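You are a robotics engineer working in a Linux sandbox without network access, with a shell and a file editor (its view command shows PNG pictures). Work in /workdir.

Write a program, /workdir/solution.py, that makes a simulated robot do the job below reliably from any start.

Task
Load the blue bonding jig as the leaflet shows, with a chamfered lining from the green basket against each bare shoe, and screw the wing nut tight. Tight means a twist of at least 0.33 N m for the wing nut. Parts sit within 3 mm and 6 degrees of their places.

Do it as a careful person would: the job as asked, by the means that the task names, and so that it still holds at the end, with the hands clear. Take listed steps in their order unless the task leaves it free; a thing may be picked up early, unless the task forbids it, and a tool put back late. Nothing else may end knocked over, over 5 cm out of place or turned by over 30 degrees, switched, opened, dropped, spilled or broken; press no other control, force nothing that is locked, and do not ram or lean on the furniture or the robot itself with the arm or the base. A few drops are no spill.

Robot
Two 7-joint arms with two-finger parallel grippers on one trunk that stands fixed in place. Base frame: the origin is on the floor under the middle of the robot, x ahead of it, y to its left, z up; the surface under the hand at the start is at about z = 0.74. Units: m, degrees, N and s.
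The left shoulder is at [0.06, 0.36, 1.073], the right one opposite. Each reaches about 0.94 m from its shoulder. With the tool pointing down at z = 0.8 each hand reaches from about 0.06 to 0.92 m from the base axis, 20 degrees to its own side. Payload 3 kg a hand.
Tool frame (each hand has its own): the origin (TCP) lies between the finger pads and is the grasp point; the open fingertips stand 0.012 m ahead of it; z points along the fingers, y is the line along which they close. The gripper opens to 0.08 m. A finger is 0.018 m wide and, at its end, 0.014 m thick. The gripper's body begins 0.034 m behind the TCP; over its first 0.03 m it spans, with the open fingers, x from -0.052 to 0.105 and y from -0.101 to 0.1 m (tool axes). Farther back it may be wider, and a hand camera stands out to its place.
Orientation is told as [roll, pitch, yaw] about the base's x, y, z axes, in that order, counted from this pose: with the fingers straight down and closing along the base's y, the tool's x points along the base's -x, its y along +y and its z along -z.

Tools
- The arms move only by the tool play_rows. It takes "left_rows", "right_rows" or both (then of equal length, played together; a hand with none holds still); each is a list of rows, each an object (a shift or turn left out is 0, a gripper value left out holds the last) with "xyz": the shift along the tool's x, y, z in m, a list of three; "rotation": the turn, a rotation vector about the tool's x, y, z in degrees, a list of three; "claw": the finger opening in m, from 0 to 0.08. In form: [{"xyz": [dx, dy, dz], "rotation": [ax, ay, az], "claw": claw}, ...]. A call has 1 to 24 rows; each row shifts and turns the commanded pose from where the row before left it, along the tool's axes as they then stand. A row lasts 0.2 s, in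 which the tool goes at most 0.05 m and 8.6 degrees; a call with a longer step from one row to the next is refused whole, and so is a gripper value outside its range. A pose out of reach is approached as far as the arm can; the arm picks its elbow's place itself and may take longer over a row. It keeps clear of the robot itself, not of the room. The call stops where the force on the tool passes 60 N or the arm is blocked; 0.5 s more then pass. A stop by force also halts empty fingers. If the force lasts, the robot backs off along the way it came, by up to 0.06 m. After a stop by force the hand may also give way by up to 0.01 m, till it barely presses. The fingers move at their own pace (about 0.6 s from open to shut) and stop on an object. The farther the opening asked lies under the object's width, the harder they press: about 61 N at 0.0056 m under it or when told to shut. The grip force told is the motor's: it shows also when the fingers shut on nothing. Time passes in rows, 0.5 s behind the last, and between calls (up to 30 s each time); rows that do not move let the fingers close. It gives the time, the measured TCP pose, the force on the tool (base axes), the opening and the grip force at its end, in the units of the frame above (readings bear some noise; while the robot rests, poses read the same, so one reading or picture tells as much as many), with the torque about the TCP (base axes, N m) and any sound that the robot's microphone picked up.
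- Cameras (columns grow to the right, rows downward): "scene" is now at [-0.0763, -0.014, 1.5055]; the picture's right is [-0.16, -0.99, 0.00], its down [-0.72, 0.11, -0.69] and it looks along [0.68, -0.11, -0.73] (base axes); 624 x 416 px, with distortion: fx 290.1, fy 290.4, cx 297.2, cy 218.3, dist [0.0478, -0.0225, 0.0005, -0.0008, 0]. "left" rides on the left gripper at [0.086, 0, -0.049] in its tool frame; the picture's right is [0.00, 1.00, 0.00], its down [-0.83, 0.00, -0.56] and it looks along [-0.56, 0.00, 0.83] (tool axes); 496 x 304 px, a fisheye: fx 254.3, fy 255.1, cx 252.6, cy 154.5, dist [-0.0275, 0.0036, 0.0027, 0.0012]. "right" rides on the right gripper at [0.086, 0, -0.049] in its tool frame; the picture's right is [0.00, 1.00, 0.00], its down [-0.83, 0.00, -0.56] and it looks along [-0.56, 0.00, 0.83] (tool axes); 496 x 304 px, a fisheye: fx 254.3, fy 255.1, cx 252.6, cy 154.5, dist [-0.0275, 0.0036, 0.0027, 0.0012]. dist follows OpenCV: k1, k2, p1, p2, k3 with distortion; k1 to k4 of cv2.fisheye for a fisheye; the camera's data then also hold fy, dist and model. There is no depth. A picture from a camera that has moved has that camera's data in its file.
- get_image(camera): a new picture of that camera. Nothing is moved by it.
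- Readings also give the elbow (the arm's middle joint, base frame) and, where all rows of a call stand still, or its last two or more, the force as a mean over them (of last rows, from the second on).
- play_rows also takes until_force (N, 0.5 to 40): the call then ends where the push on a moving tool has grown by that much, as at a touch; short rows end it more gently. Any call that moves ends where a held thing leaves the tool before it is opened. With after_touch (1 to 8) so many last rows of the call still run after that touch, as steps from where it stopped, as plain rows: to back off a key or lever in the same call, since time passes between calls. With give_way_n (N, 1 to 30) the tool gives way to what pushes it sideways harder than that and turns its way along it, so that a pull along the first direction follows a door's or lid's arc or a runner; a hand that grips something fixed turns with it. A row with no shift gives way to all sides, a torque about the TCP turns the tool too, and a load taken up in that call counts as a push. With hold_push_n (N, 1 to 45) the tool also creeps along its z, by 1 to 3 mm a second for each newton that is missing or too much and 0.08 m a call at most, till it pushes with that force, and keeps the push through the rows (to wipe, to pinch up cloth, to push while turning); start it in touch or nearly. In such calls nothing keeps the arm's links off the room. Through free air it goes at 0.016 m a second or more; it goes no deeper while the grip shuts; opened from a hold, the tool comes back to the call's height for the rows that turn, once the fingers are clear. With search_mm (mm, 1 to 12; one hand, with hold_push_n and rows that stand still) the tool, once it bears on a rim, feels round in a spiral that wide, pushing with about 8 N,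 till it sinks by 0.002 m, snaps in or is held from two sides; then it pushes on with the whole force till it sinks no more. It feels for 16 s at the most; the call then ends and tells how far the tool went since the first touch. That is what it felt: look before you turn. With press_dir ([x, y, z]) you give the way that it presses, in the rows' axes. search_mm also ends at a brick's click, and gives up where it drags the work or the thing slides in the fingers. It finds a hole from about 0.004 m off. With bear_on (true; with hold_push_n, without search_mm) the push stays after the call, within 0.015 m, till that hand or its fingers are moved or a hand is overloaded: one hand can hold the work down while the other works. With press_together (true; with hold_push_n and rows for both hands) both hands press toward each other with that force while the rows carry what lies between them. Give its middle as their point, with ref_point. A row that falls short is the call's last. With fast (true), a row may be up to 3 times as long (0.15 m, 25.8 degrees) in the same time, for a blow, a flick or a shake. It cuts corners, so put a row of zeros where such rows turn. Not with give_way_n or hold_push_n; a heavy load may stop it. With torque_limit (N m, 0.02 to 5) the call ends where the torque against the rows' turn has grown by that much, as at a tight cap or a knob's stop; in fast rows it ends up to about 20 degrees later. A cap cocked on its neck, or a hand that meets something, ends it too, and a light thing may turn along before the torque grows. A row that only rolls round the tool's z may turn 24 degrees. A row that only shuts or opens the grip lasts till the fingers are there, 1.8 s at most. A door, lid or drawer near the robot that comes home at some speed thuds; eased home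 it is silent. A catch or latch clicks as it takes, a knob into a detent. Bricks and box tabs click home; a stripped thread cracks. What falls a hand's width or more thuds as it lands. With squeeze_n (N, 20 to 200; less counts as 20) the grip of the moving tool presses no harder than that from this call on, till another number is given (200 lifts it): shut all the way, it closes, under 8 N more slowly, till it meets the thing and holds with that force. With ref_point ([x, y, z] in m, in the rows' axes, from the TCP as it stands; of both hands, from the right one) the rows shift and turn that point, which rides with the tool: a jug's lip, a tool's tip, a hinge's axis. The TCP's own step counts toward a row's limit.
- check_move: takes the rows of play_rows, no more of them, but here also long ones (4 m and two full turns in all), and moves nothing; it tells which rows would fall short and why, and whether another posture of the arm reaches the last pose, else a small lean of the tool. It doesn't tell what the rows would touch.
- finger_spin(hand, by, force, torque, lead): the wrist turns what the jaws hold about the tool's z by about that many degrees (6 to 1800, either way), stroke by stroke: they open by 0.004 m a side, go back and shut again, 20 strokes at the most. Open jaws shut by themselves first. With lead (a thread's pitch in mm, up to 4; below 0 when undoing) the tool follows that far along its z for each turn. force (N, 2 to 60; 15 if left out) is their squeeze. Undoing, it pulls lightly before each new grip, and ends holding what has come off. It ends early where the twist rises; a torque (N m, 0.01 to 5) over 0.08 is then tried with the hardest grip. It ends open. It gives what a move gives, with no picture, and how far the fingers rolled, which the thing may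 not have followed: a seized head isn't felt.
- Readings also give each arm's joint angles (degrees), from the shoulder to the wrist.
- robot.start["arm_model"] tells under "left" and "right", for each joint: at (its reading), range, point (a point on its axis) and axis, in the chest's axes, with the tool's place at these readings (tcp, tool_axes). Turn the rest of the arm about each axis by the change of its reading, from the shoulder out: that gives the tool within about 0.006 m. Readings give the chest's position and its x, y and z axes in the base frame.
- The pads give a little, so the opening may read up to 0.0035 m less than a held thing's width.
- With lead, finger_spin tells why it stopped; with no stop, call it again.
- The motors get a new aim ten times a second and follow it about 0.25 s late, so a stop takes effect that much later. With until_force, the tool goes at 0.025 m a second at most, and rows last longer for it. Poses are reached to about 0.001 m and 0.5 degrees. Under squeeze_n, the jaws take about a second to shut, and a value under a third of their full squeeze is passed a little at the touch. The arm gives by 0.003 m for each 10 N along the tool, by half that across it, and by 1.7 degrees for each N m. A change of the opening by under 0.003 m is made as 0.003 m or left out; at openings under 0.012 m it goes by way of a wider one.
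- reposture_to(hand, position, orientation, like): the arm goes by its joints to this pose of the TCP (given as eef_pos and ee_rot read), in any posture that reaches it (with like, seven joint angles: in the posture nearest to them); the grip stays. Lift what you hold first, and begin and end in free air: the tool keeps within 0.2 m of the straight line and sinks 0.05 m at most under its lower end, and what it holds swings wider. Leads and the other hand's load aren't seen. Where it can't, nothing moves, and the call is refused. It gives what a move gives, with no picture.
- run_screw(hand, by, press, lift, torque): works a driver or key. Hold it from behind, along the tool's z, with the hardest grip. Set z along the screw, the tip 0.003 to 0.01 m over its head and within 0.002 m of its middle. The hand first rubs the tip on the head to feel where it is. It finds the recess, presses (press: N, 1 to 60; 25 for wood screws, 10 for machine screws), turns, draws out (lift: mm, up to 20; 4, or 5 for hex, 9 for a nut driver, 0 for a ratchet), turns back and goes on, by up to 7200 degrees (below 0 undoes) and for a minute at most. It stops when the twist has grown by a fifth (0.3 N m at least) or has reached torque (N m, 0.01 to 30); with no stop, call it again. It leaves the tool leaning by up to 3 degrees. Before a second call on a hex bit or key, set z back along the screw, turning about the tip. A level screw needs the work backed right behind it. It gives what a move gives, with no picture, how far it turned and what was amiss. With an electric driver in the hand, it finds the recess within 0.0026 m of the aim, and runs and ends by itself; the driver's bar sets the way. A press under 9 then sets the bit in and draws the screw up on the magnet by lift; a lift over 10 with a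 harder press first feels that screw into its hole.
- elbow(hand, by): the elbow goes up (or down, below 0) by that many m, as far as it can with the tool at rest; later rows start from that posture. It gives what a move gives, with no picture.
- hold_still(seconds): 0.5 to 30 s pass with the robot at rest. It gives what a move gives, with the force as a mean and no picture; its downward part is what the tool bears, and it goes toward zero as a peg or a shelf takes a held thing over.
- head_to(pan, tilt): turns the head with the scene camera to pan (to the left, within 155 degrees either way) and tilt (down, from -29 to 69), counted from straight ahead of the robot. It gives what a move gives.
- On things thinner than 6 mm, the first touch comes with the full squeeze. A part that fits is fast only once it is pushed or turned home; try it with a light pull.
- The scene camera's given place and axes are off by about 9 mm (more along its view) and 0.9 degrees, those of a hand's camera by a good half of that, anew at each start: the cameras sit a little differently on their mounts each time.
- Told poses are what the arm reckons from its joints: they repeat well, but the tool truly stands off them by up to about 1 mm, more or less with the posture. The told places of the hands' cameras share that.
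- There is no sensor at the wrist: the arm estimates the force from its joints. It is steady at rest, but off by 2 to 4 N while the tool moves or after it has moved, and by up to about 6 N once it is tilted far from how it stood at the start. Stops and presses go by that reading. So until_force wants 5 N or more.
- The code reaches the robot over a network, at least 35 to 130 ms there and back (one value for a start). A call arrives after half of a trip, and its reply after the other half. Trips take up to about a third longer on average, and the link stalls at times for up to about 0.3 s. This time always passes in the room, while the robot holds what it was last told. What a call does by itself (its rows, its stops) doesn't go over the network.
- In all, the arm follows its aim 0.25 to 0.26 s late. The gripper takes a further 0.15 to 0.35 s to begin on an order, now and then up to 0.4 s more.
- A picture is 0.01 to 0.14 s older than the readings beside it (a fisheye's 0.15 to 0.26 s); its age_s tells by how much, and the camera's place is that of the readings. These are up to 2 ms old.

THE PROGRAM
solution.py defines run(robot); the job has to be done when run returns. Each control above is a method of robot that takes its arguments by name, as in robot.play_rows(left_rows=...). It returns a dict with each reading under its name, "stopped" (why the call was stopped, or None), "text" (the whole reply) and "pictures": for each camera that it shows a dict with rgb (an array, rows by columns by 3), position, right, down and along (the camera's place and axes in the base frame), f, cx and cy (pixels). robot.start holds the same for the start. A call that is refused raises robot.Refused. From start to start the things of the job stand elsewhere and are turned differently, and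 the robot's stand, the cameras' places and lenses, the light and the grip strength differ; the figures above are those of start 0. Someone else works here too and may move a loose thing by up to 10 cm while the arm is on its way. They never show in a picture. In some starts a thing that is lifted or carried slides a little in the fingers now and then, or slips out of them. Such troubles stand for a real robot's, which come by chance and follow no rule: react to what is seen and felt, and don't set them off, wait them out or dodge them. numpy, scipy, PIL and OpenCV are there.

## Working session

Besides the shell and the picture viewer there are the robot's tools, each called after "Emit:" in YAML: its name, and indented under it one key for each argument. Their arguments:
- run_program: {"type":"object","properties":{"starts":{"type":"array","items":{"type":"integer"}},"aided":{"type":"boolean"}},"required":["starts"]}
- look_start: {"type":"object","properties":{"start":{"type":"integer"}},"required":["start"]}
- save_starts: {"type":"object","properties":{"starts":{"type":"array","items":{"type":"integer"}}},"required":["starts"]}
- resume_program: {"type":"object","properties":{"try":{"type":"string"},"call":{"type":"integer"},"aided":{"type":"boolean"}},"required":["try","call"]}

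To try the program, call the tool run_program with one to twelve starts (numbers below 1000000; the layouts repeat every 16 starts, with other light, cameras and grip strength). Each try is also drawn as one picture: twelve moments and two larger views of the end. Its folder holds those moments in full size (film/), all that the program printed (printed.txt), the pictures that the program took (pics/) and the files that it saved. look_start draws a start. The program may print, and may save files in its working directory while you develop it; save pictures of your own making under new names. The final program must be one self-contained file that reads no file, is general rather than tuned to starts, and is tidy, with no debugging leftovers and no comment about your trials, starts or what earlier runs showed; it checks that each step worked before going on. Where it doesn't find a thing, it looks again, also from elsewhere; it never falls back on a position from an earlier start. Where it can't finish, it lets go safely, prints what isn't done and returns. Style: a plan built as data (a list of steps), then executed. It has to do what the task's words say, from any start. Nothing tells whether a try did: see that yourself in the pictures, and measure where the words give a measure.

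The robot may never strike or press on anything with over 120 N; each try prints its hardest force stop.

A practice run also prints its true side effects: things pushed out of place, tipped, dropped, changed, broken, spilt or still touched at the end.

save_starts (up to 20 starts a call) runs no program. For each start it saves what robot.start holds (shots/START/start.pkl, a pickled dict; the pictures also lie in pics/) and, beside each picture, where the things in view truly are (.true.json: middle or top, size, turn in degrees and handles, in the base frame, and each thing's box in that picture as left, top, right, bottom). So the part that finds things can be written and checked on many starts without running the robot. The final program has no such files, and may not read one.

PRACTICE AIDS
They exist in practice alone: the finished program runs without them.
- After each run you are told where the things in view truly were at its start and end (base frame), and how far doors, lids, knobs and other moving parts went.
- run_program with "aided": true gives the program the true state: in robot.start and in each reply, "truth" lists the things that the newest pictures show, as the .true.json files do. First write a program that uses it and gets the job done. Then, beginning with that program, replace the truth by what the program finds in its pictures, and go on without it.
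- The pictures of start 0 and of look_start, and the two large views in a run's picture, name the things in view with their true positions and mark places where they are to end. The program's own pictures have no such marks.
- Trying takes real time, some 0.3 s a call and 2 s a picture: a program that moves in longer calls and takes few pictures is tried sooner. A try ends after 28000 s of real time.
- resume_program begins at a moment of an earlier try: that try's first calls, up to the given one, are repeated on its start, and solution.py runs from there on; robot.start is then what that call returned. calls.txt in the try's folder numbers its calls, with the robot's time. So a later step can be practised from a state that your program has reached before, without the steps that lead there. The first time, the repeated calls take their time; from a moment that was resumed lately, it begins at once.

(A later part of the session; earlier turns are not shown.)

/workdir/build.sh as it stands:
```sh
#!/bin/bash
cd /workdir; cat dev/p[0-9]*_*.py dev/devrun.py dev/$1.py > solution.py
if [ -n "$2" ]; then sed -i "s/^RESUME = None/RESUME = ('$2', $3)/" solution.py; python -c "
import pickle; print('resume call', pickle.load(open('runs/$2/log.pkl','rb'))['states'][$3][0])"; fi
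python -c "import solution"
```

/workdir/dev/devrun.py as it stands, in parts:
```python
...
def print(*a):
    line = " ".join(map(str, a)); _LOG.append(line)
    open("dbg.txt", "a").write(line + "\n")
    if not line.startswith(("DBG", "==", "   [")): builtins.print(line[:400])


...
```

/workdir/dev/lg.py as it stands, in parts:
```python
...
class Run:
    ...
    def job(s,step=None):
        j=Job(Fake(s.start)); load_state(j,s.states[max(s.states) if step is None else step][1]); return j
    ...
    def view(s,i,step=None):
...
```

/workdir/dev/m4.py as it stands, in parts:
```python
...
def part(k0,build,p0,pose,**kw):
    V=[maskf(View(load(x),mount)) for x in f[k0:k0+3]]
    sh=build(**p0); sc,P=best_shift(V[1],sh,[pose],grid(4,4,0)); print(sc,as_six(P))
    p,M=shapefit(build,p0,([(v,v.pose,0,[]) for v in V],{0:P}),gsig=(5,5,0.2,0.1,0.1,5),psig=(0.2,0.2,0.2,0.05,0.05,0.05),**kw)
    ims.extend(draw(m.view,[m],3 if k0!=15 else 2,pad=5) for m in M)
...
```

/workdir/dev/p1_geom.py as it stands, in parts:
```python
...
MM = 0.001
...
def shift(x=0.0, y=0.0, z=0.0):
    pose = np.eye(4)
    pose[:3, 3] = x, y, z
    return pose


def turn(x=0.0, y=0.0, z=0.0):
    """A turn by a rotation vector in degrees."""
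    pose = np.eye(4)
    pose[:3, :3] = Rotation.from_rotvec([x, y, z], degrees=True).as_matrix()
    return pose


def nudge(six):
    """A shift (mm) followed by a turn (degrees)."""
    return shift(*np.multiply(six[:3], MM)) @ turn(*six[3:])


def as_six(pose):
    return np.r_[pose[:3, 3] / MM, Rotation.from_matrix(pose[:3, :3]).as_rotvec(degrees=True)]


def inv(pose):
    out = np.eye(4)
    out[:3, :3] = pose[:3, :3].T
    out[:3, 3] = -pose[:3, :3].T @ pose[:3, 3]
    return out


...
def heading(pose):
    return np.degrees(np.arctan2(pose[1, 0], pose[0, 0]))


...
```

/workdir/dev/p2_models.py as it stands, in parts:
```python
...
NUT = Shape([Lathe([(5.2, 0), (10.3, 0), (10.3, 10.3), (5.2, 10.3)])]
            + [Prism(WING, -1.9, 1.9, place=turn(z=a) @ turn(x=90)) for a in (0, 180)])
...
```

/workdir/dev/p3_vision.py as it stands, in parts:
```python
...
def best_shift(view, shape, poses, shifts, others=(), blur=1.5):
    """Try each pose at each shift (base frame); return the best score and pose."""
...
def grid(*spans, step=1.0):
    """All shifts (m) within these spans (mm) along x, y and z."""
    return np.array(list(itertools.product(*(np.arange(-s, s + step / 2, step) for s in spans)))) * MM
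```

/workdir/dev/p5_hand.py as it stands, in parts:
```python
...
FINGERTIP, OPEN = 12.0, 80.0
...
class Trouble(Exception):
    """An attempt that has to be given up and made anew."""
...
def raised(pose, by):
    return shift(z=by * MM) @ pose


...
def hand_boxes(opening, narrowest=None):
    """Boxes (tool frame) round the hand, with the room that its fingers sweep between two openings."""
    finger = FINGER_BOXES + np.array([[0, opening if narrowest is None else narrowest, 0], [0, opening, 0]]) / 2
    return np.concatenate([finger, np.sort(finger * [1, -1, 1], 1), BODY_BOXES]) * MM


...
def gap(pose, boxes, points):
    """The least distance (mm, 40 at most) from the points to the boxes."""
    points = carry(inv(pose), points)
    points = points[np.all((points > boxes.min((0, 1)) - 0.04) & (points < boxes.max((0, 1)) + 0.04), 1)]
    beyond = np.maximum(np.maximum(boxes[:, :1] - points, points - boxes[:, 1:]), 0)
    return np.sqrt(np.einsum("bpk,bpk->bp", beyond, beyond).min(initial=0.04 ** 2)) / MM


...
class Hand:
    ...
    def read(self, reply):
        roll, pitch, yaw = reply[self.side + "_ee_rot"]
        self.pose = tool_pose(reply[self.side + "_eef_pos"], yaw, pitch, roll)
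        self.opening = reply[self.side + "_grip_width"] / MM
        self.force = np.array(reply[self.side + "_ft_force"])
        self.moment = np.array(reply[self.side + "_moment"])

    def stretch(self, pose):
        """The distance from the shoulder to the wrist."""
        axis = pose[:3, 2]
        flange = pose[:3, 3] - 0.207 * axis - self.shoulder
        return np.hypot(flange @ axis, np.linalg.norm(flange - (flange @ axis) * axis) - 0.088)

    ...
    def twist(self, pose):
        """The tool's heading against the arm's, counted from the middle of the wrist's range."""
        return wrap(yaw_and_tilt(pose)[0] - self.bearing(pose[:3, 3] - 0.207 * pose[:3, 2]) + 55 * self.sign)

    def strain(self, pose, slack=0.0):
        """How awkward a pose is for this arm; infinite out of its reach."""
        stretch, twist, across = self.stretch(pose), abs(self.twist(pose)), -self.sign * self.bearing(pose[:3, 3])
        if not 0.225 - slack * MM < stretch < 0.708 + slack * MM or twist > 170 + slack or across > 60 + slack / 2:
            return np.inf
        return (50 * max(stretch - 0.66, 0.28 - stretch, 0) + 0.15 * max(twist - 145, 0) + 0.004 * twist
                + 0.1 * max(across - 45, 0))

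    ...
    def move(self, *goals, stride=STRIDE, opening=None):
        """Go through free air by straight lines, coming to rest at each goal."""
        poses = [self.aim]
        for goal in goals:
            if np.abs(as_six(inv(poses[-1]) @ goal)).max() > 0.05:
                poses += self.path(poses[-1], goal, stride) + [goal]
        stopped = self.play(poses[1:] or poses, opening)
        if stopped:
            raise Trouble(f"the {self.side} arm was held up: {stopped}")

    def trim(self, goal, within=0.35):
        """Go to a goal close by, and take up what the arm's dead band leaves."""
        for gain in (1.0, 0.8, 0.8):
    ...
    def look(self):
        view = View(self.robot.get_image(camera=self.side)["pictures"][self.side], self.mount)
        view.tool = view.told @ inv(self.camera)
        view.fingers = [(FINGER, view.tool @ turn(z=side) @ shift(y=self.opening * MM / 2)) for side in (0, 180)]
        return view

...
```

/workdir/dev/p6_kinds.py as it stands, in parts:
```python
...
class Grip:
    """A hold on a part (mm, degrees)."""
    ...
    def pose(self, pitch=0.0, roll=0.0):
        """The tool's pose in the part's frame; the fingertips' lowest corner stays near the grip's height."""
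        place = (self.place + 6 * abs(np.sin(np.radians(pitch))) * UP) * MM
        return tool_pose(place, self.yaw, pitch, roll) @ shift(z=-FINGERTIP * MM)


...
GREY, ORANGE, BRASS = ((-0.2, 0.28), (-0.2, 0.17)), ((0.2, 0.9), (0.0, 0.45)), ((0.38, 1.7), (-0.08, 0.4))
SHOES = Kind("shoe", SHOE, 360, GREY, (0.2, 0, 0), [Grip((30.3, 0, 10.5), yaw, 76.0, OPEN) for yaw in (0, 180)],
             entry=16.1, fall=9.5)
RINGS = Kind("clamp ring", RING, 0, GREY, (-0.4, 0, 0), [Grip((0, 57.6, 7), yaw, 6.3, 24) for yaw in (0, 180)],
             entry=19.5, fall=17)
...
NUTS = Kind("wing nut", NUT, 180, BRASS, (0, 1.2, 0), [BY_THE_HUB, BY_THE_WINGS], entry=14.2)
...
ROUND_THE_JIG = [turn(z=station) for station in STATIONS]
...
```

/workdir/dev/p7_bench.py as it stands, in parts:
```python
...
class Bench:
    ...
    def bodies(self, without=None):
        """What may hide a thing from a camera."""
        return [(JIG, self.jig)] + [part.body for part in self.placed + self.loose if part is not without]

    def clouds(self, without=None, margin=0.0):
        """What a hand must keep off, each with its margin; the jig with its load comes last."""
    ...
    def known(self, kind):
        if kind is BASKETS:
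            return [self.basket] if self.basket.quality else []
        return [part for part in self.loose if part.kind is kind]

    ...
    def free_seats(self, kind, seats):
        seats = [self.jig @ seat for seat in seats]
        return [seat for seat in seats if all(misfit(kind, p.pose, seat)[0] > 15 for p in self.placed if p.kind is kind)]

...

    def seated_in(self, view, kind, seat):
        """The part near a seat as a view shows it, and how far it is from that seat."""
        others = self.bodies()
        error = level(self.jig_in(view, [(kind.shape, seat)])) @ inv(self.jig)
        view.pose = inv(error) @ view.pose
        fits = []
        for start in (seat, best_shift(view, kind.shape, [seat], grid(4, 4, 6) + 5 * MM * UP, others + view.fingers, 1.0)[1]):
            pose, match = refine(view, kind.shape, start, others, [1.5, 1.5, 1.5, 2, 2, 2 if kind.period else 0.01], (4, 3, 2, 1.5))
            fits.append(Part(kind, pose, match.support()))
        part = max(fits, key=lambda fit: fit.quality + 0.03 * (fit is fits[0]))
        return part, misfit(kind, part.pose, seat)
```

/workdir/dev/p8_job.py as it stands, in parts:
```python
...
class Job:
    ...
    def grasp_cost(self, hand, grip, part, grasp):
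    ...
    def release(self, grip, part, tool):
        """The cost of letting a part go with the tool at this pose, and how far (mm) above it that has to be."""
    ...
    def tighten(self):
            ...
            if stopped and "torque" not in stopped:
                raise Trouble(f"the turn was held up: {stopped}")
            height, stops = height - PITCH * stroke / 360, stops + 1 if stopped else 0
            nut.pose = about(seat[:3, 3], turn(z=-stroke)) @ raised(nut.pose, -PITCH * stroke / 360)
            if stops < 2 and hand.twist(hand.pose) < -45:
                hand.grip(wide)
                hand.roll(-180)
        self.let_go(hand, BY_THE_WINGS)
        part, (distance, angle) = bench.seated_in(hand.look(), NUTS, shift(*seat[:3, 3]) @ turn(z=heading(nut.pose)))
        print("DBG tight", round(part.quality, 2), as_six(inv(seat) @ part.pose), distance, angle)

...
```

```bash
cd /workdir; grep -v "picture" runs/019_start16/dbg.txt | cut -c1-170 | sed 's/Grip(place=//' | grep -v "DBG again\|DBG close\|DBG width\|DBG grasp"; grep -v picture runs/019_start21/dbg.txt | cut -c1-200 | sed -n 5,32p
```

```text
== step 0 find the jig call 0 cpu 1
== step 1 find the parts call 3 cpu 1
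DBG calibrated right 5 [-2.68 -4.37 -6.65  0.7   0.09 -0.14] [652.64 -83.37 753.78   0.18   0.15  42.3 ]
DBG survey [0.52 0.1  0.74] []
DBG survey [ 0.73 -0.19  0.74] [('shoe', 1.54), ('shoe', 1.52), ('shoe', 1.48), ('clamp ring', 1.93), ('spreader cone', 1.58), ('washer', 1.4), ('wing nut', 1.66)]
== step 2 put the first shoe on its pins call 17 cpu 16
DBG choose shoe 0.5 ('right', (30.3, 0, 10.5), yaw=180, width=76.0, opening=80.0, cost=0.0), 0)
DBG held 0.88 504 [ 0.13  0.05  0.27 -0.14 -1.17  0.12]
DBG held 0.88 504 [-0.02  0.04  0.4  -0.1  -1.13  0.13]
DBG line up [-0.51 -0.12 -0.21  0.03  0.07 -0.05] [-0.29 -1.23 -0.   -0.14 -1.17  0.17]
DBG lowered 0.0 0.0 0.5607011572554832 [ 2.3  2.9 -0.1]
DBG seated shoe 0.89 [ 0.46 -0.08  1.9  -0.38  1.36  0.13] 1.3182894684631399 1.414874552145612
== step 3 put the second shoe on its pins call 37 cpu 18
DBG choose shoe 0.9 ('right', (30.3, 0, 10.5), yaw=180, width=76.0, opening=80.0, cost=0.0), 0)
DBG held 0.89 493 [ 0.68  0.19  0.08  0.14 -0.46 -0.4 ]
DBG held 0.89 493 [ 0.76  0.19  0.01  0.13 -0.48 -0.41]
DBG line up [ 0.11 -0.48  0.01  0.11 -0.03 -0.09] [ 0.87  1.21  0.01  0.04 -0.26 -0.19]
DBG lowered 0.0 0.0 0.5404278284022457 [ 1.2  0.2 -1.8]
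DBG seated shoe 0.9 [-0.13  0.26  1.61  0.11  0.96  0.2 ] 1.1242682573212173 0.9824910595447491
== step 4 put the third shoe on its pins call 57 cpu 20
DBG choose shoe 1.0 ('right', (30.3, 0, 10.5), yaw=0, width=76.0, opening=80.0, cost=0.0), 0)
DBG held 0.42 546 [ 0.35  0.39  0.36  0.42 -0.83  0.05]
DBG held 0.78 548 [-0.14  0.3   1.56  0.15  4.81 -0.06]
DBG line up [ 0.18  0.14 -0.07  0.03  0.09 -0.1 ] [ 0.57 -0.2  -0.05  0.04  5.01 -0.16]
DBG held 0.83 548 [ 0.22 -0.06  0.39 -0.   -2.04 -0.07]
DBG held 0.82 548 [ 0.1  -0.08  0.49 -0.02 -2.13 -0.11]
DBG line up [ 0.09  0.08 -0.29 -0.02  0.1  -0.09] [ 2.07 -0.68 -0.1   0.33 -1.73 -0.33]
DBG lowered 0.0 0.0 0.5785011313113042 [ 1.1 -0.7 -0.5]
DBG seated shoe 0.8 [-0.24 -0.77  0.43 -0.05 -0.93  0.44] 1.1617065601686718 1.0318633463929876
== step 5 lay the clamp ring round the shoes call 79 cpu 23
DBG choose clamp ring 6.0 ('right', (0, 57.6, 7), yaw=0, width=6.3, opening=24, cost=0.0), 16)
DBG held 0.79 979 [-0.    0.19 -0.61 -0.88 -0.24 -1.05]
DBG held 0.77 983 [-1.01  0.16 -0.59 -1.04 -0.23 -0.18]
DBG line up [-0.56  0.16  0.18 -0.02  0.07 -0.17] [ 2.05 -0.58  0.61 -0.8  -0.24 -1.31]
DBG lowered 14.34375 0.0 14.541591679671727 [2.9 0.7 0. ]
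DBG seated clamp ring 0.78 [-0.24 -0.5  -0.18  0.1  -0.38 -0.  ] 0.614693744750589 0.39342853415893003
== step 6 stand the first lining between a shoe and the ring call 96 cpu 27
DBG survey [0.52 0.1  0.74] [('spreader cone', 1.58), ('washer', 1.4), ('wing nut', 1.66), ('lining', 1.95), ('lining', 1.84), ('lining', 1.6)]
DBG choose lining 2.3 ('right', (51.7, 0, 12), yaw=90, width=4.5, opening=22, cost=0.0), 6)
DBG held 0.74 237 [-0.16  0.07  0.04  0.25  0.53 -0.04]
DBG held 0.7 242 [ 0.75  0.1  -0.92  0.17  0.44 -0.51]
DBG line up [-0.24 -0.73  0.41  0.03  0.15 -0.12] [ 1.35 -1.19  0.12  0.46  0.63 -0.17]
DBG lowered 7.90625 0.0 8.589481314467129 [ 1.5 -1.1  0.4]
DBG seated lining 0.89 [-1.18  0.46  0.95  0.3   1.08 -0.75] 1.0349056724749621 1.343247684502403
== step 7 stand the second lining between a shoe and the ring call 117 cpu 31
DBG choose lining 6.8 ('right', (51.7, 0, 12), yaw=90, width=4.5, opening=22, cost=0.0), 6)
DBG held 0.68 250 [-0.42 -0.04 -0.09  0.15  0.54  0.  ]
DBG held 0.83 251 [ 2.34  0.01 -1.44 -0.37  0.8   0.68]
DBG line up [-1.28  0.13  0.29  0.09  0.   -0.03] [-0.94 -0.25 -0.08 -0.44  0.7   0.36]
DBG lowered 10.0625 0.0 11.102601222695352 [ 2.5  2.5 -0.7]
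DBG seated lining 0.87 [-0.85 -0.93  1.13 -0.61  0.14 -0.89] 2.04067607570885 1.0877312118358604
== step 8 stand the third lining between a shoe and the ring call 137 cpu 33
DBG choose lining 8.6 ('right', (51.7, 0, 12), yaw=90, width=4.5, opening=22, cost=0.0), 6)
DBG held 0.9 238 [ 0.71 -0.01  0.48 -0.02  0.38  1.1 ]
DBG held 0.76 229 [-2.06  0.7   5.05  0.65  4.53  0.58]
DBG line up [-0.12  0.61 -0.07 -0.05 -0.03 -0.  ] [ 1.    3.91  0.1  -0.14  0.48  1.3 ]
DBG held 0.9 248 [-0.16 -0.04  0.21 -0.06  0.05  0.2 ]
DBG held 0.91 241 [-1.04 -0.05  1.04 -0.   -0.07  0.56]
DBG line up [-0.27  0.63  0.09 -0.03 -0.05 -0.06] [0.01 3.38 0.   0.04 0.03 0.14]
DBG held 0.89 245 [-0.28  0.    0.18  0.16 -0.18  0.13]
DBG held 0.92 238 [-1.15 -0.01  1.05  0.23 -0.22  0.51]
DBG line up [-0.19  0.59  0.12 -0.05 -0.04 -0.  ] [-0.18  3.44 -0.    0.19 -0.15  0.33]
DBG lowered 8.984375 0.0 9.892319021778228 [ 1.3 -1.5 -1. ]
DBG seated lining 0.91 [ 0.1  -0.24 -0.1   0.11 -0.14  0.24] 0.09383805143275437 0.29637099608924317
== step 9 put the spreader cone on the stud call 161 cpu 37
DBG choose spreader cone 0.6 ('right', (0, 0, 18.5), yaw=0, width=29.5, opening=44, cost=0.0), 0)
DBG held 0.8 491 [ 0.07  0.09  0.54 -0.8   0.37  0.  ]
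DBG held 0.82 492 [-0.15  0.1   0.72 -0.8   0.28 -0.02]
DBG line up [-0.9   0.06  0.35 -0.11 -0.04 -0.3 ] [ 3.7  -1.8   0.   -0.9   0.27 -0.1 ]
DBG held 0.8 493 [-0.12  0.05  0.1  -0.26 -0.08  0.  ]
DBG held 0.8 493 [-0.32  0.02  0.26 -0.22 -0.15 -0.01]
DBG line up [-0.75  0.3   0.23 -0.13 -0.02 -0.03] [ 3.71 -1.32  0.01 -0.26 -0.3   0.08]
DBG held 0.8 493 [-0.02  0.01  0.    0.07  0.05  0.  ]
DBG held 0.8 493 [-0.02  0.01  0.    0.07  0.05  0.  ]
DBG line up [-0.72  0.25  0.33 -0.13 -0.02 -0.  ] [ 3.76 -1.35  0.   -0.2  -0.25  0.11]
DBG lowered 0.0 0.0 -0.15248416096702577 [ 1.8  0.3 -1.7]
DBG seated spreader cone 0.8 [ 0.3  -0.82 -0.07  0.36  0.08 -0.  ] 0.9584370374880623 0.3700240628277103
== step 10 put the washer on the cone call 185 cpu 41
DBG choose washer inf None
DBG choose washer inf None
DBG choose washer inf None
DBG choose washer inf None
DBG choose washer inf None
Trouble: no hand can bring the washer to its seat.
DBG survey [ 0.73 -0.19  0.74] [('wing nut', 1.66)]
DBG survey [ 0.58 -0.19  0.74] [('wing nut', 1.66), ('washer', 1.88)]
DBG choose washer 0.7 ('right', (0, 0, -2.5), yaw=0, width=29.0, opening=44, cost=0.0), 0)
DBG held 0.75 203 [-0.49 -0.08  0.12 -0.44  0.86  0.  ]
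DBG held 0.78 207 [-3.41  0.1   2.03 -0.07 -0.9  -0.09]
DBG line up [-1.19  0.34  0.12 -0.09  0.01  0.01] [ 1.95 -2.73 -0.01 -0.64  0.96  0.01]
DBG held 0.74 204 [-0.31  0.07  0.19 -0.02 -0.06 -0.01]
DBG held 0.75 206 [-2.9   0.39  1.91  0.31 -1.63  0.49]
DBG line up [-0.61  0.63  0.19 -0.11 -0.    0.03] [ 3.81 -1.54 -0.04 -0.17 -0.1   0.02]
DBG held 0.74 203 [-0.3   0.04  0.2   0.06 -0.13 -0.01]
DBG held 0.76 205 [-1.67  0.04  1.13  0.12 -1.05 -0.03]
DBG line up [-0.63  0.59  0.17 -0.1   0.01  0.  ] [ 3.38 -1.37 -0.03 -0.11 -0.24 -0.01]
DBG lowered 2.25 0.0 2.865801996426942 [ 1.7  0.5 -1. ]
DBG seated washer 0.86 [ 0.28 -0.01 -0.66  0.87  0.12  0.  ] 0.7169276708221767 0.8826086975281378
== step 11 start the wing nut on its thread call 214 cpu 46
DBG choose wing nut 3.1 ('right', (0, 0, 8), yaw=90, width=48.6, opening=62, cost=1), 0)
DBG held 0.74 383 [-0.51  0.13  0.33  0.1  -0.92  0.28]
DBG held 0.67 383 [-3.43  0.25  2.41  0.59 -0.9  -0.63]
DBG line up [-0.55  0.44 -0.1  -0.01 -0.16 -0.06] [-0.53  5.    0.    0.   -1.12  0.22]
DBG held 0.71 384 [-0.43  0.    0.3   0.14 -0.13  0.25]
DBG held 0.6 384 [-3.69  0.05  2.46  0.55 -1.2  -0.63]
DBG line up [-0.74  0.28  0.06  0.03 -0.14  0.03] [-1.01  4.38  0.    0.15 -0.15  0.26]
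DBG held 0.72 384 [-0.17 -0.    0.11  0.01  0.03  0.14]
DBG held 0.59 384 [-3.82  0.02  2.54  0.45 -1.13 -0.51]
DBG line up [-0.51  0.12  0.02 -0.01 -0.11 -0.03] [-1.56  4.08 -0.01  0.17 -0.11 -0.16]
   [236] stopped: stopped in row 7 (right hand): the force on the tool changed by as much as was asked; the commanded pose now lies on the row's line, as far along as the
DBG nut touch 8.642752919856278
DBG nut started 7.24275291985621 None [10.3 15.9 -5.5] [ 0.24  0.05 -0.05]
DBG seated wing nut 0.79 [-0.49  0.76 -0.01  0.1  -0.22  0.76] 0.9146349995696449 0.8008121276220166
== step 12 screw the wing nut tight call 242 cpu 49
DBG stroke 7.2 90 [-0.8 -0.8  0.7] [ 0.01 -0.06 -0.17] 19.8
DBG stroke 6.9 180 [ 0.9  0.4 -1.1] [0.   0.28 0.01] 19.8
DBG stroke 6.1 180 [0.5 1.  0. ] [-0.09  0.13 -0.07] 19.8
DBG stroke 5.4 180 [ 1.5  0.2 -0.1] [-0.05  0.32 -0.04] 19.8
DBG stroke 4.6 180 [-1.2 -1.4  0.3] [0.14 0.32 0.08] 19.8
DBG stroke 3.9 180 [1.2 0.2 0.2] [-0.04  0.09 -0.06] 19.8
DBG stroke 3.1 180 [ 0.8  0.7 -0.4] [-0.14  0.   -0.04] 19.8
DBG stroke 2.4 180 [ 1.2 -0.7 -1.1] [ 0.13  0.04 -0.13] 19.8
DBG stroke 1.6 181 [1.8 0.1 0.4] [-0.04  0.37  0.  ] 19.8
DBG stroke 0.9 180 [ 1.9  1.2 -2.3] [ 0.06  0.08 -0.12] 19.8
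DBG stroke 0.1 180 [ 0.6 -0.3 -0.4] [-0.04  0.22 -0.06] 19.6
   [293] stopped: stopped in row 13 (right hand): the torque grew by the amount asked; the commanded pose is now the measured one
DBG stroke -0.6 95 [ 0.9  1.6 -0.2] [ 0.04  0.13 -0.23] 18.5
   [295] stopped: stopped in row 3 (right hand): the torque grew by the amount asked; the commanded pose is now the measured one
DBG stroke -1.0 4 [0.4 1.2 0. ] [-0.15  0.15 -0.07] 18.5
DBG tight 0.43 [ 0.16  0.26 -0.15  0.02 -0.21 27.12] 0.31286809342321464 0.20521921493280143
ALL DONE
DBG survey [ 0.58 -0.1   0.75] [('shoe', 1.53), ('shoe', 1.43), ('shoe', 1.42), ('clamp ring', 1.63), ('spreader cone', 1.75), ('washer', 1.58), ('wing nut', 1.42)]
== step 2 put the first shoe on its pins call 17 cpu 16
DBG choose shoe 0.7 ('right', Grip(place=(30.3, 0, 10.5), yaw=180, width=76.0, opening=80.0, cost=0.0), 0)
DBG again shoe 1.67 [ 0.44 -0.74 -0.17 -0.    0.    0.3 ]
DBG close 0.82 504 [ 0.35 -0.21 -0.21  0.    0.    0.05]
DBG grasp off [ 0.23  0.   -0.13  0.1  -0.3  -0.05] 0.0
DBG width 76.6
   [25] stopped: stopped in row 6 (right hand): the held thing left the tool; the commanded pose is now the measured one
Trouble: the right arm was held up: stopped in row 6 (right hand): the held thing left the tool; the commanded pose is now the measured one.
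DBG survey [ 0.45 -0.17  0.75] [('clamp ring', 1.63), ('spreader cone', 1.75), ('washer', 1.58), ('wing nut', 1.42), ('shoe', 1.62), ('shoe', 1.59), ('shoe', 1.45)]
DBG choose shoe 0.7 ('right', Grip(place=(30.3, 0, 10.5), yaw=180, width=76.0, opening=80.0, cost=0.0), 0)
DBG again shoe 1.63 [-0.01 -0.15 -0.04 -0.    0.   -0.19]
DBG close 0.85 504 [ 0.05  0.11 -0.3  -0.    0.   -0.05]
DBG grasp off [ 0.13 -0.27 -0.4   0.2   0.1   0.14] 0.0
DBG width 76.6
DBG held 0.9 504 [ 0.1   0.29  0.83 -0.05 -0.75  0.03]
DBG held 0.89 504 [ 0.01  0.27  0.91 -0.01 -0.73  0.04]
DBG line up [-0.34 -0.15 -0.35  0.11  0.   -0.16] [ 0.14  0.86  0.   -0.05 -0.65 -0.29]
DBG lowered 0.0 0.0 -0.008674888612447695 [-1.5  1.  -0.9]
DBG seated shoe 0.92 [-0.04 -0.05  1.13  0.56  0.55  0.11] 0.820624843998357 0.7924497595334584
== step 3 put the second shoe on its pins call 49 cpu 20
DBG choose shoe 4.5 ('right', Grip(place=(30.3, 0, 10.5), yaw=0, width=76.0, opening=80.0, cost=0.0), -8)
DBG again shoe 1.55 [-0.42 -0.56 -0.09  0.   -0.   -0.07]
DBG close 0.84 557 [ 0.23 -0.28 -0.55  0.    0.    0.1 ]
DBG grasp off [ 0.   -0.1  -0.17  0.21  0.    0.06] 0.0
DBG width 76.5
DBG held 0.81 557 [-0.34  0.29  0.78  0.01 -0.6   1.21]
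DBG held 0.81 557 [-0.4   0.28  0.9  -0.08 -0.89  1.1 ]
```

```bash
cd /workdir/dev && cat > d6.py <<'EOF'
from lg import *
r=Run('019_start16'); j=r.job(2); h=j.hands[0]; h.read(r.log[0][2]); aim=h.pose
for i,(n,kw,rep) in enumerate(r.log):
    if n=='play_rows' and 'right_rows' in kw:
        for w in kw['right_rows']: aim=aim@nudge(np.r_[np.array(w['xyz'])/MM,w['rotation']])
        h.read(rep)
        if i<165 and len(kw['right_rows'])>6: print(i,len(kw['right_rows']),(h.pose[:3,3]-aim[:3,3])/MM,as_six(h.pose@inv(aim))[3:],h.pose[:3,3],rep['right_ee_rot'],round(h.stretch(h.pose),3))
        if rep['stopped']: aim=h.pose
for name in ('019_start18','019_start25'):
    r=Run(name); j=r.job(4); b=j.bench; part=b.known(SHOES)[0]; seat=b.free_seats(SHOES,ROUND_THE_JIG)[0]; h=j.hands[0]
    for g in SHOES.grips:
        for pitch in (0,8,-8):
            tool=seat@g.pose(pitch); grasp=part.pose@g.pose(pitch)
            print(g.yaw,pitch,round(h.twist(tool)),h.strain(tool),j.release(g,part,tool),[round(gap(raised(tool,z),hand_boxes(g.loose,g.width),b.clouds(part)[-1][0]),1) for z in (0,5,9.5,11)],'|',round(h.twist(grasp)),h.strain(grasp),j.grasp_cost(h,g,part,grasp))
EOF
python d6.py | sed 's/np.float64//g' | cut -c1-200
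```

```text
1 13 [-0.8  0.5 -0.3] [-0.15 -0.13 -0.1 ] [ 0.3  -0.66  1.08] [0.0, -0.2, -50.1] 0.364
4 19 [ 0.01  0.19 -0.88] [-0.08 -0.04  0.05] [ 0.66 -0.09  0.89] [-0.1, 25.0, 24.7] 0.664
6 11 [ 0.47 -0.31  0.03] [-0.06  0.07 -0.01] [ 0.67 -0.1   0.85] [-0.1, 22.0, -49.9] 0.608
8 15 [ 0.36  0.56 -0.08] [-0.05 -0.13 -0.07] [ 0.63 -0.1   0.84] [-0.1, -15.1, 24.4] 0.49
10 16 [ 0.29  0.03 -0.42] [ 0.02 -0.09  0.11] [ 0.66 -0.05  0.85] [-0.1, 22.0, 100.3] 0.611
12 7 [ 0.73 -1.11  0.1 ] [-0.21 -0.18  0.18] [ 0.65 -0.09  0.85] [-0.2, -4.8, 85.9] 0.551
14 10 [ 0.53 -0.09 -0.37] [-0.21  0.08  0.34] [0.53 0.11 0.92] [-0.1, 22.2, 45.3] 0.66
16 10 [ 0.51 -0.71 -0.  ] [-0.09 -0.02 -0.06] [ 0.71 -0.19  0.92] [-0.1, 12.0, 14.6] 0.631
18 7 [ 0.34 -1.03 -0.69] [ 0.    0.14 -0.16] [ 0.76 -0.26  0.82] [0.1, 0.1, 43.1] 0.618
25 8 [ 0.61 -0.62 -0.36] [ 0.04 -0.31  0.12] [ 0.76 -0.26  0.76] [-0.2, -0.2, 42.9] 0.624
28 14 [ 0.97 -0.94 -0.48] [-0.   0.  -0.1] [ 0.63 -0.1   0.8 ] [0.0, 0.0, 42.2] 0.541
33 12 [ 0.77 -0.54 -0.26] [ 0.11  0.1  -0.25] [ 0.63 -0.1   0.78] [0.1, 1.2, 42.1] 0.548
38 10 [-0.03 -1.69 -0.66] [0.  0.  0.1] [ 0.66 -0.31  0.82] [0.0, 0.0, 112.9] 0.513
45 8 [ 1.   -1.35 -0.38] [ 0.13  0.01 -0.09] [ 0.66 -0.31  0.76] [0.1, -0.1, 111.8] 0.522
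48 15 [ 0.19 -1.32 -0.68] [-0.16 -0.16 -0.3 ] [ 0.68 -0.09  0.8 ] [0.1, 0.2, 162.0] 0.591
53 12 [ 0.44 -1.46 -0.58] [ 0.04 -0.2   0.2 ] [ 0.68 -0.09  0.78] [0.0, 0.7, 162.0] 0.593
65 7 [ 0.95 -1.52 -0.95] [-0.08 -0.21 -0.07] [ 0.59 -0.26  0.76] [-0.1, 0.4, 168.2] 0.459
68 17 [ 0.92 -1.14 -1.28] [-0.22  0.06 -0.  ] [ 0.65 -0.05  0.8 ] [0.1, 0.2, 102.3] 0.578
75 11 [ 0.79 -1.43 -0.75] [-0.05 -0.19  0.06] [ 0.65 -0.05  0.78] [0.1, -2.7, 102.0] 0.578
80 8 [ 0.69 -2.43 -0.55] [-0.07 -0.07  0.2 ] [ 0.85 -0.21  0.81] [0.0, 16.1, 135.2] 0.688
85 7 [ 0.91 -2.12 -1.23] [-0.14 -0.14  0.2 ] [ 0.85 -0.21  0.76] [0.0, 16.1, 135.1] 0.697
88 22 [ 0.54 -2.19 -1.77] [-0.   0.   0.1] [ 0.6  -0.09  0.8 ] [0.0, 16.0, 102.4] 0.531
97 9 [ 0.51 -1.79 -2.17] [-0.2  -0.06  0.02] [0.53 0.11 0.92] [-0.2, 22.1, 45.2] 0.663
99 13 [ 0.29 -2.27 -2.04] [-0.14  0.03  0.24] [0.52 0.11 0.82] [0.1, 6.1, 124.1] 0.571
106 7 [ 0.9  -2.56 -1.38] [-0.13  0.2  -0.1 ] [0.52 0.11 0.77] [0.2, 6.1, 126.2] 0.58
109 21 [ 1.03 -2.71 -1.34] [-0.16 -0.16  0.02] [ 0.7  -0.1   0.81] [-0.2, 6.1, 72.3] 0.622
113 9 [ 0.69 -2.6  -1.16] [0.05 0.06 0.16] [ 0.7  -0.1   0.79] [0.4, 5.4, 72.0] 0.623
118 14 [-0.11 -3.4  -2.09] [ 0.08  0.06 -0.  ] [0.48 0.07 0.82] [14.0, 5.9, 125.1] 0.569
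125 10 [ 0.67 -3.23 -2.38] [-0.18  0.31  0.03] [0.48 0.07 0.77] [14.1, 6.0, 119.8] 0.578
128 24 [ 1.23 -4.02 -1.28] [ 0.05 -0.14  0.15] [ 0.6  -0.1   0.86] [1.9, 5.9, -25.7] 0.519
129 8 [ 0.85 -3.11 -1.64] [-0.01 -0.14  0.29] [ 0.62 -0.12  0.81] [0.1, 5.9, -47.4] 0.527
133 7 [ 0.86 -2.64 -1.04] [ 0.14 -0.28  0.31] [ 0.62 -0.12  0.79] [-0.1, 4.9, -46.7] 0.529
138 24 [ 0.74 -2.89 -1.09] [0.16 0.06 0.12] [0.57 0.12 0.84] [-13.5, 5.8, 124.7] 0.569
146 10 [ 0.79 -3.2  -1.19] [-0.15  0.19  0.16] [0.56 0.13 0.77] [-13.8, 6.1, 133.8] 0.584
149 18 [ 0.7  -3.38 -0.94] [-0.08 -0.12 -0.21] [ 0.64 -0.04  0.81] [0.1, 6.1, -167.9] 0.561
157 8 [ 0.99 -3.54 -1.09] [-0.15 -0.04 -0.08] [ 0.64 -0.03  0.79] [0.6, 5.9, -166.0] 0.565
162 13 [ 0.65 -3.48 -1.74] [-0.19 -0.05  0.  ] [0.71 0.01 0.82] [0.0, 0.2, 105.0] 0.657
0 0 88 0.35081670315521024 (inf, 9.5) [(2.5), (3.5), (3.5), (4.0)] | -102 0.4080537558697838 0.16159765119442532
0 8 86 0.34331651235014715 (inf, 9.5) [(2.4), (3.6), (4.4), (5.4)] | -99 0.39691194066914254 0.1604834696743612
0 -8 89 0.3577235786072647 (inf, 9.5) [(2.1), (2.9), (3.6), (3.9)] | -105 0.4203048842696371 0.16282276403441068
180 0 -92 0.36918329684478984 (inf, 9.5) [(2.5), (3.5), (3.5), (4.0)] | 78 0.3119462441302162 0.15198690002046855
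180 8 -91 0.36227642139273536 (inf, 9.5) [(2.1), (2.9), (3.6), (3.9)] | 75 0.2996951157303629 0.15076178718048325
180 -8 -94 0.37668348764985293 (inf, 9.5) [(2.4), (3.6), (4.4), (5.4)] | 81 0.3230880593308575 0.1531010815405327
0 0 134 0.5341324972261987 (inf, 9.5) [(2.5), (3.5), (3.5), (4.0)] | 140 0.6886123835365885 0.2700997362978771
0 8 134 0.5366665444833247 (inf, 9.5) [(2.4), (3.6), (4.4), (5.4)] | 142 1.7107075334881943 0.39408227686912983
0 -8 133 0.5319239429438174 (inf, 9.5) [(2.1), (2.9), (3.6), (3.9)] | 139 0.5566370323572756 0.1764559788443865
180 0 -46 0.18586750277380112 (inf, 9.5) [(2.5), (3.5), (3.5), (4.0)] | -40 0.28541132954688486 0.22977963089890618
180 8 -47 0.18807605705618255 (inf, 9.5) [(2.1), (2.9), (3.6), (3.9)] | -41 0.1633629676427246 0.13712857237293138
180 -8 -46 0.18333345551667526 (inf, 9.5) [(2.4), (3.6), (4.4), (5.4)] | -38 1.2957275866103655 0.3525842821813465
```

```bash
cd /workdir/dev && python - <<'EOF'
s=open('p5_hand.py').read()
s=s.replace('''            raise Trouble(f"the {self.side} arm was held up: {stopped}")
''','''            raise Trouble(f"the {self.side} arm was held up: {stopped}")
        if len(poses) > 5:
            self.aim = self.aim @ nudge(0.6 * as_six(inv(self.aim) @ self.pose))
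''').replace('''"""Go through free air by straight lines, coming to rest at each goal."""''','''"""Go through free air by straight lines, coming to rest at each goal; the aim is kept from drifting off."""''')
open('p5_hand.py','w').write(s)
s=open('p6_kinds.py').read()
s=s.replace('''(0.2, 0, 0), [Grip((30.3, 0, 10.5), yaw, 76.0, OPEN) for yaw in (0, 180)],
''','''(0.2, 0, 0),
             [Grip((30.3, 0, z), yaw, 76.0, OPEN, cost) for z, cost in ((10.5, 0), (14.5, 1.5)) for yaw in (0, 180)],
''')
open('p6_kinds.py','w').write(s)
s=open('p7_bench.py').read()
s=s.replace('''    def seated_in(self, view, kind, seat):
        """The part near a seat as a view shows it, and how far it is from that seat."""
        others = self.bodies()
''','''    def seated_in(self, view, kind, seat):
        """The part near a seat as a view shows it, and how far it is from that seat."""
        others = self.bodies()
        if kind is NUTS:
            seat = best_shift(view, NUT, [seat @ turn(z=a) for a in range(-15, 60, 3)], grid(1, 1, 2), others + view.fingers)[1] \\
                @ shift()
''')
s=s.replace('''        if kind is NUTS:
            seat = best_shift(view, NUT, [seat @ turn(z=a) for a in range(-15, 60, 3)], grid(1, 1, 2), others + view.fingers)[1] \\
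                @ shift()
''','''        if kind is NUTS:
            turned = best_shift(view, NUT, [seat @ turn(z=a) for a in range(0, 180, 4)], grid(2, 2, 2), others + view.fingers)[1]
            seat = seat @ turn(z=heading(inv(seat) @ turned))
''')
open('p7_bench.py','w').write(s)
s=open('p8_job.py').read()
s=s.replace('''        part, (distance, angle) = bench.seated_in(hand.look(), NUTS,''','''        bench.placed.remove(nut)
        part, (distance, angle) = bench.seated_in(hand.look(), NUTS,''').replace('''        print("DBG tight"''','''        bench.placed.append(part)
        print("DBG tight"''')
open('p8_job.py','w').write(s)
EOF
cat > ../sm.sh <<'EOF'
#!/bin/bash
# condensed debug log of a run
grep -v "picture" /workdir/runs/$1*/dbg.txt | sed 's/Grip(place=//; s/, width=[^)]*)//; s/; the commanded pose.*//; s/DBG //; s/  */ /g' | cut -c1-${2:-170}
EOF
chmod +x ../sm.sh; cd .. && ./build.sh t3
```

```text
(no output)
```

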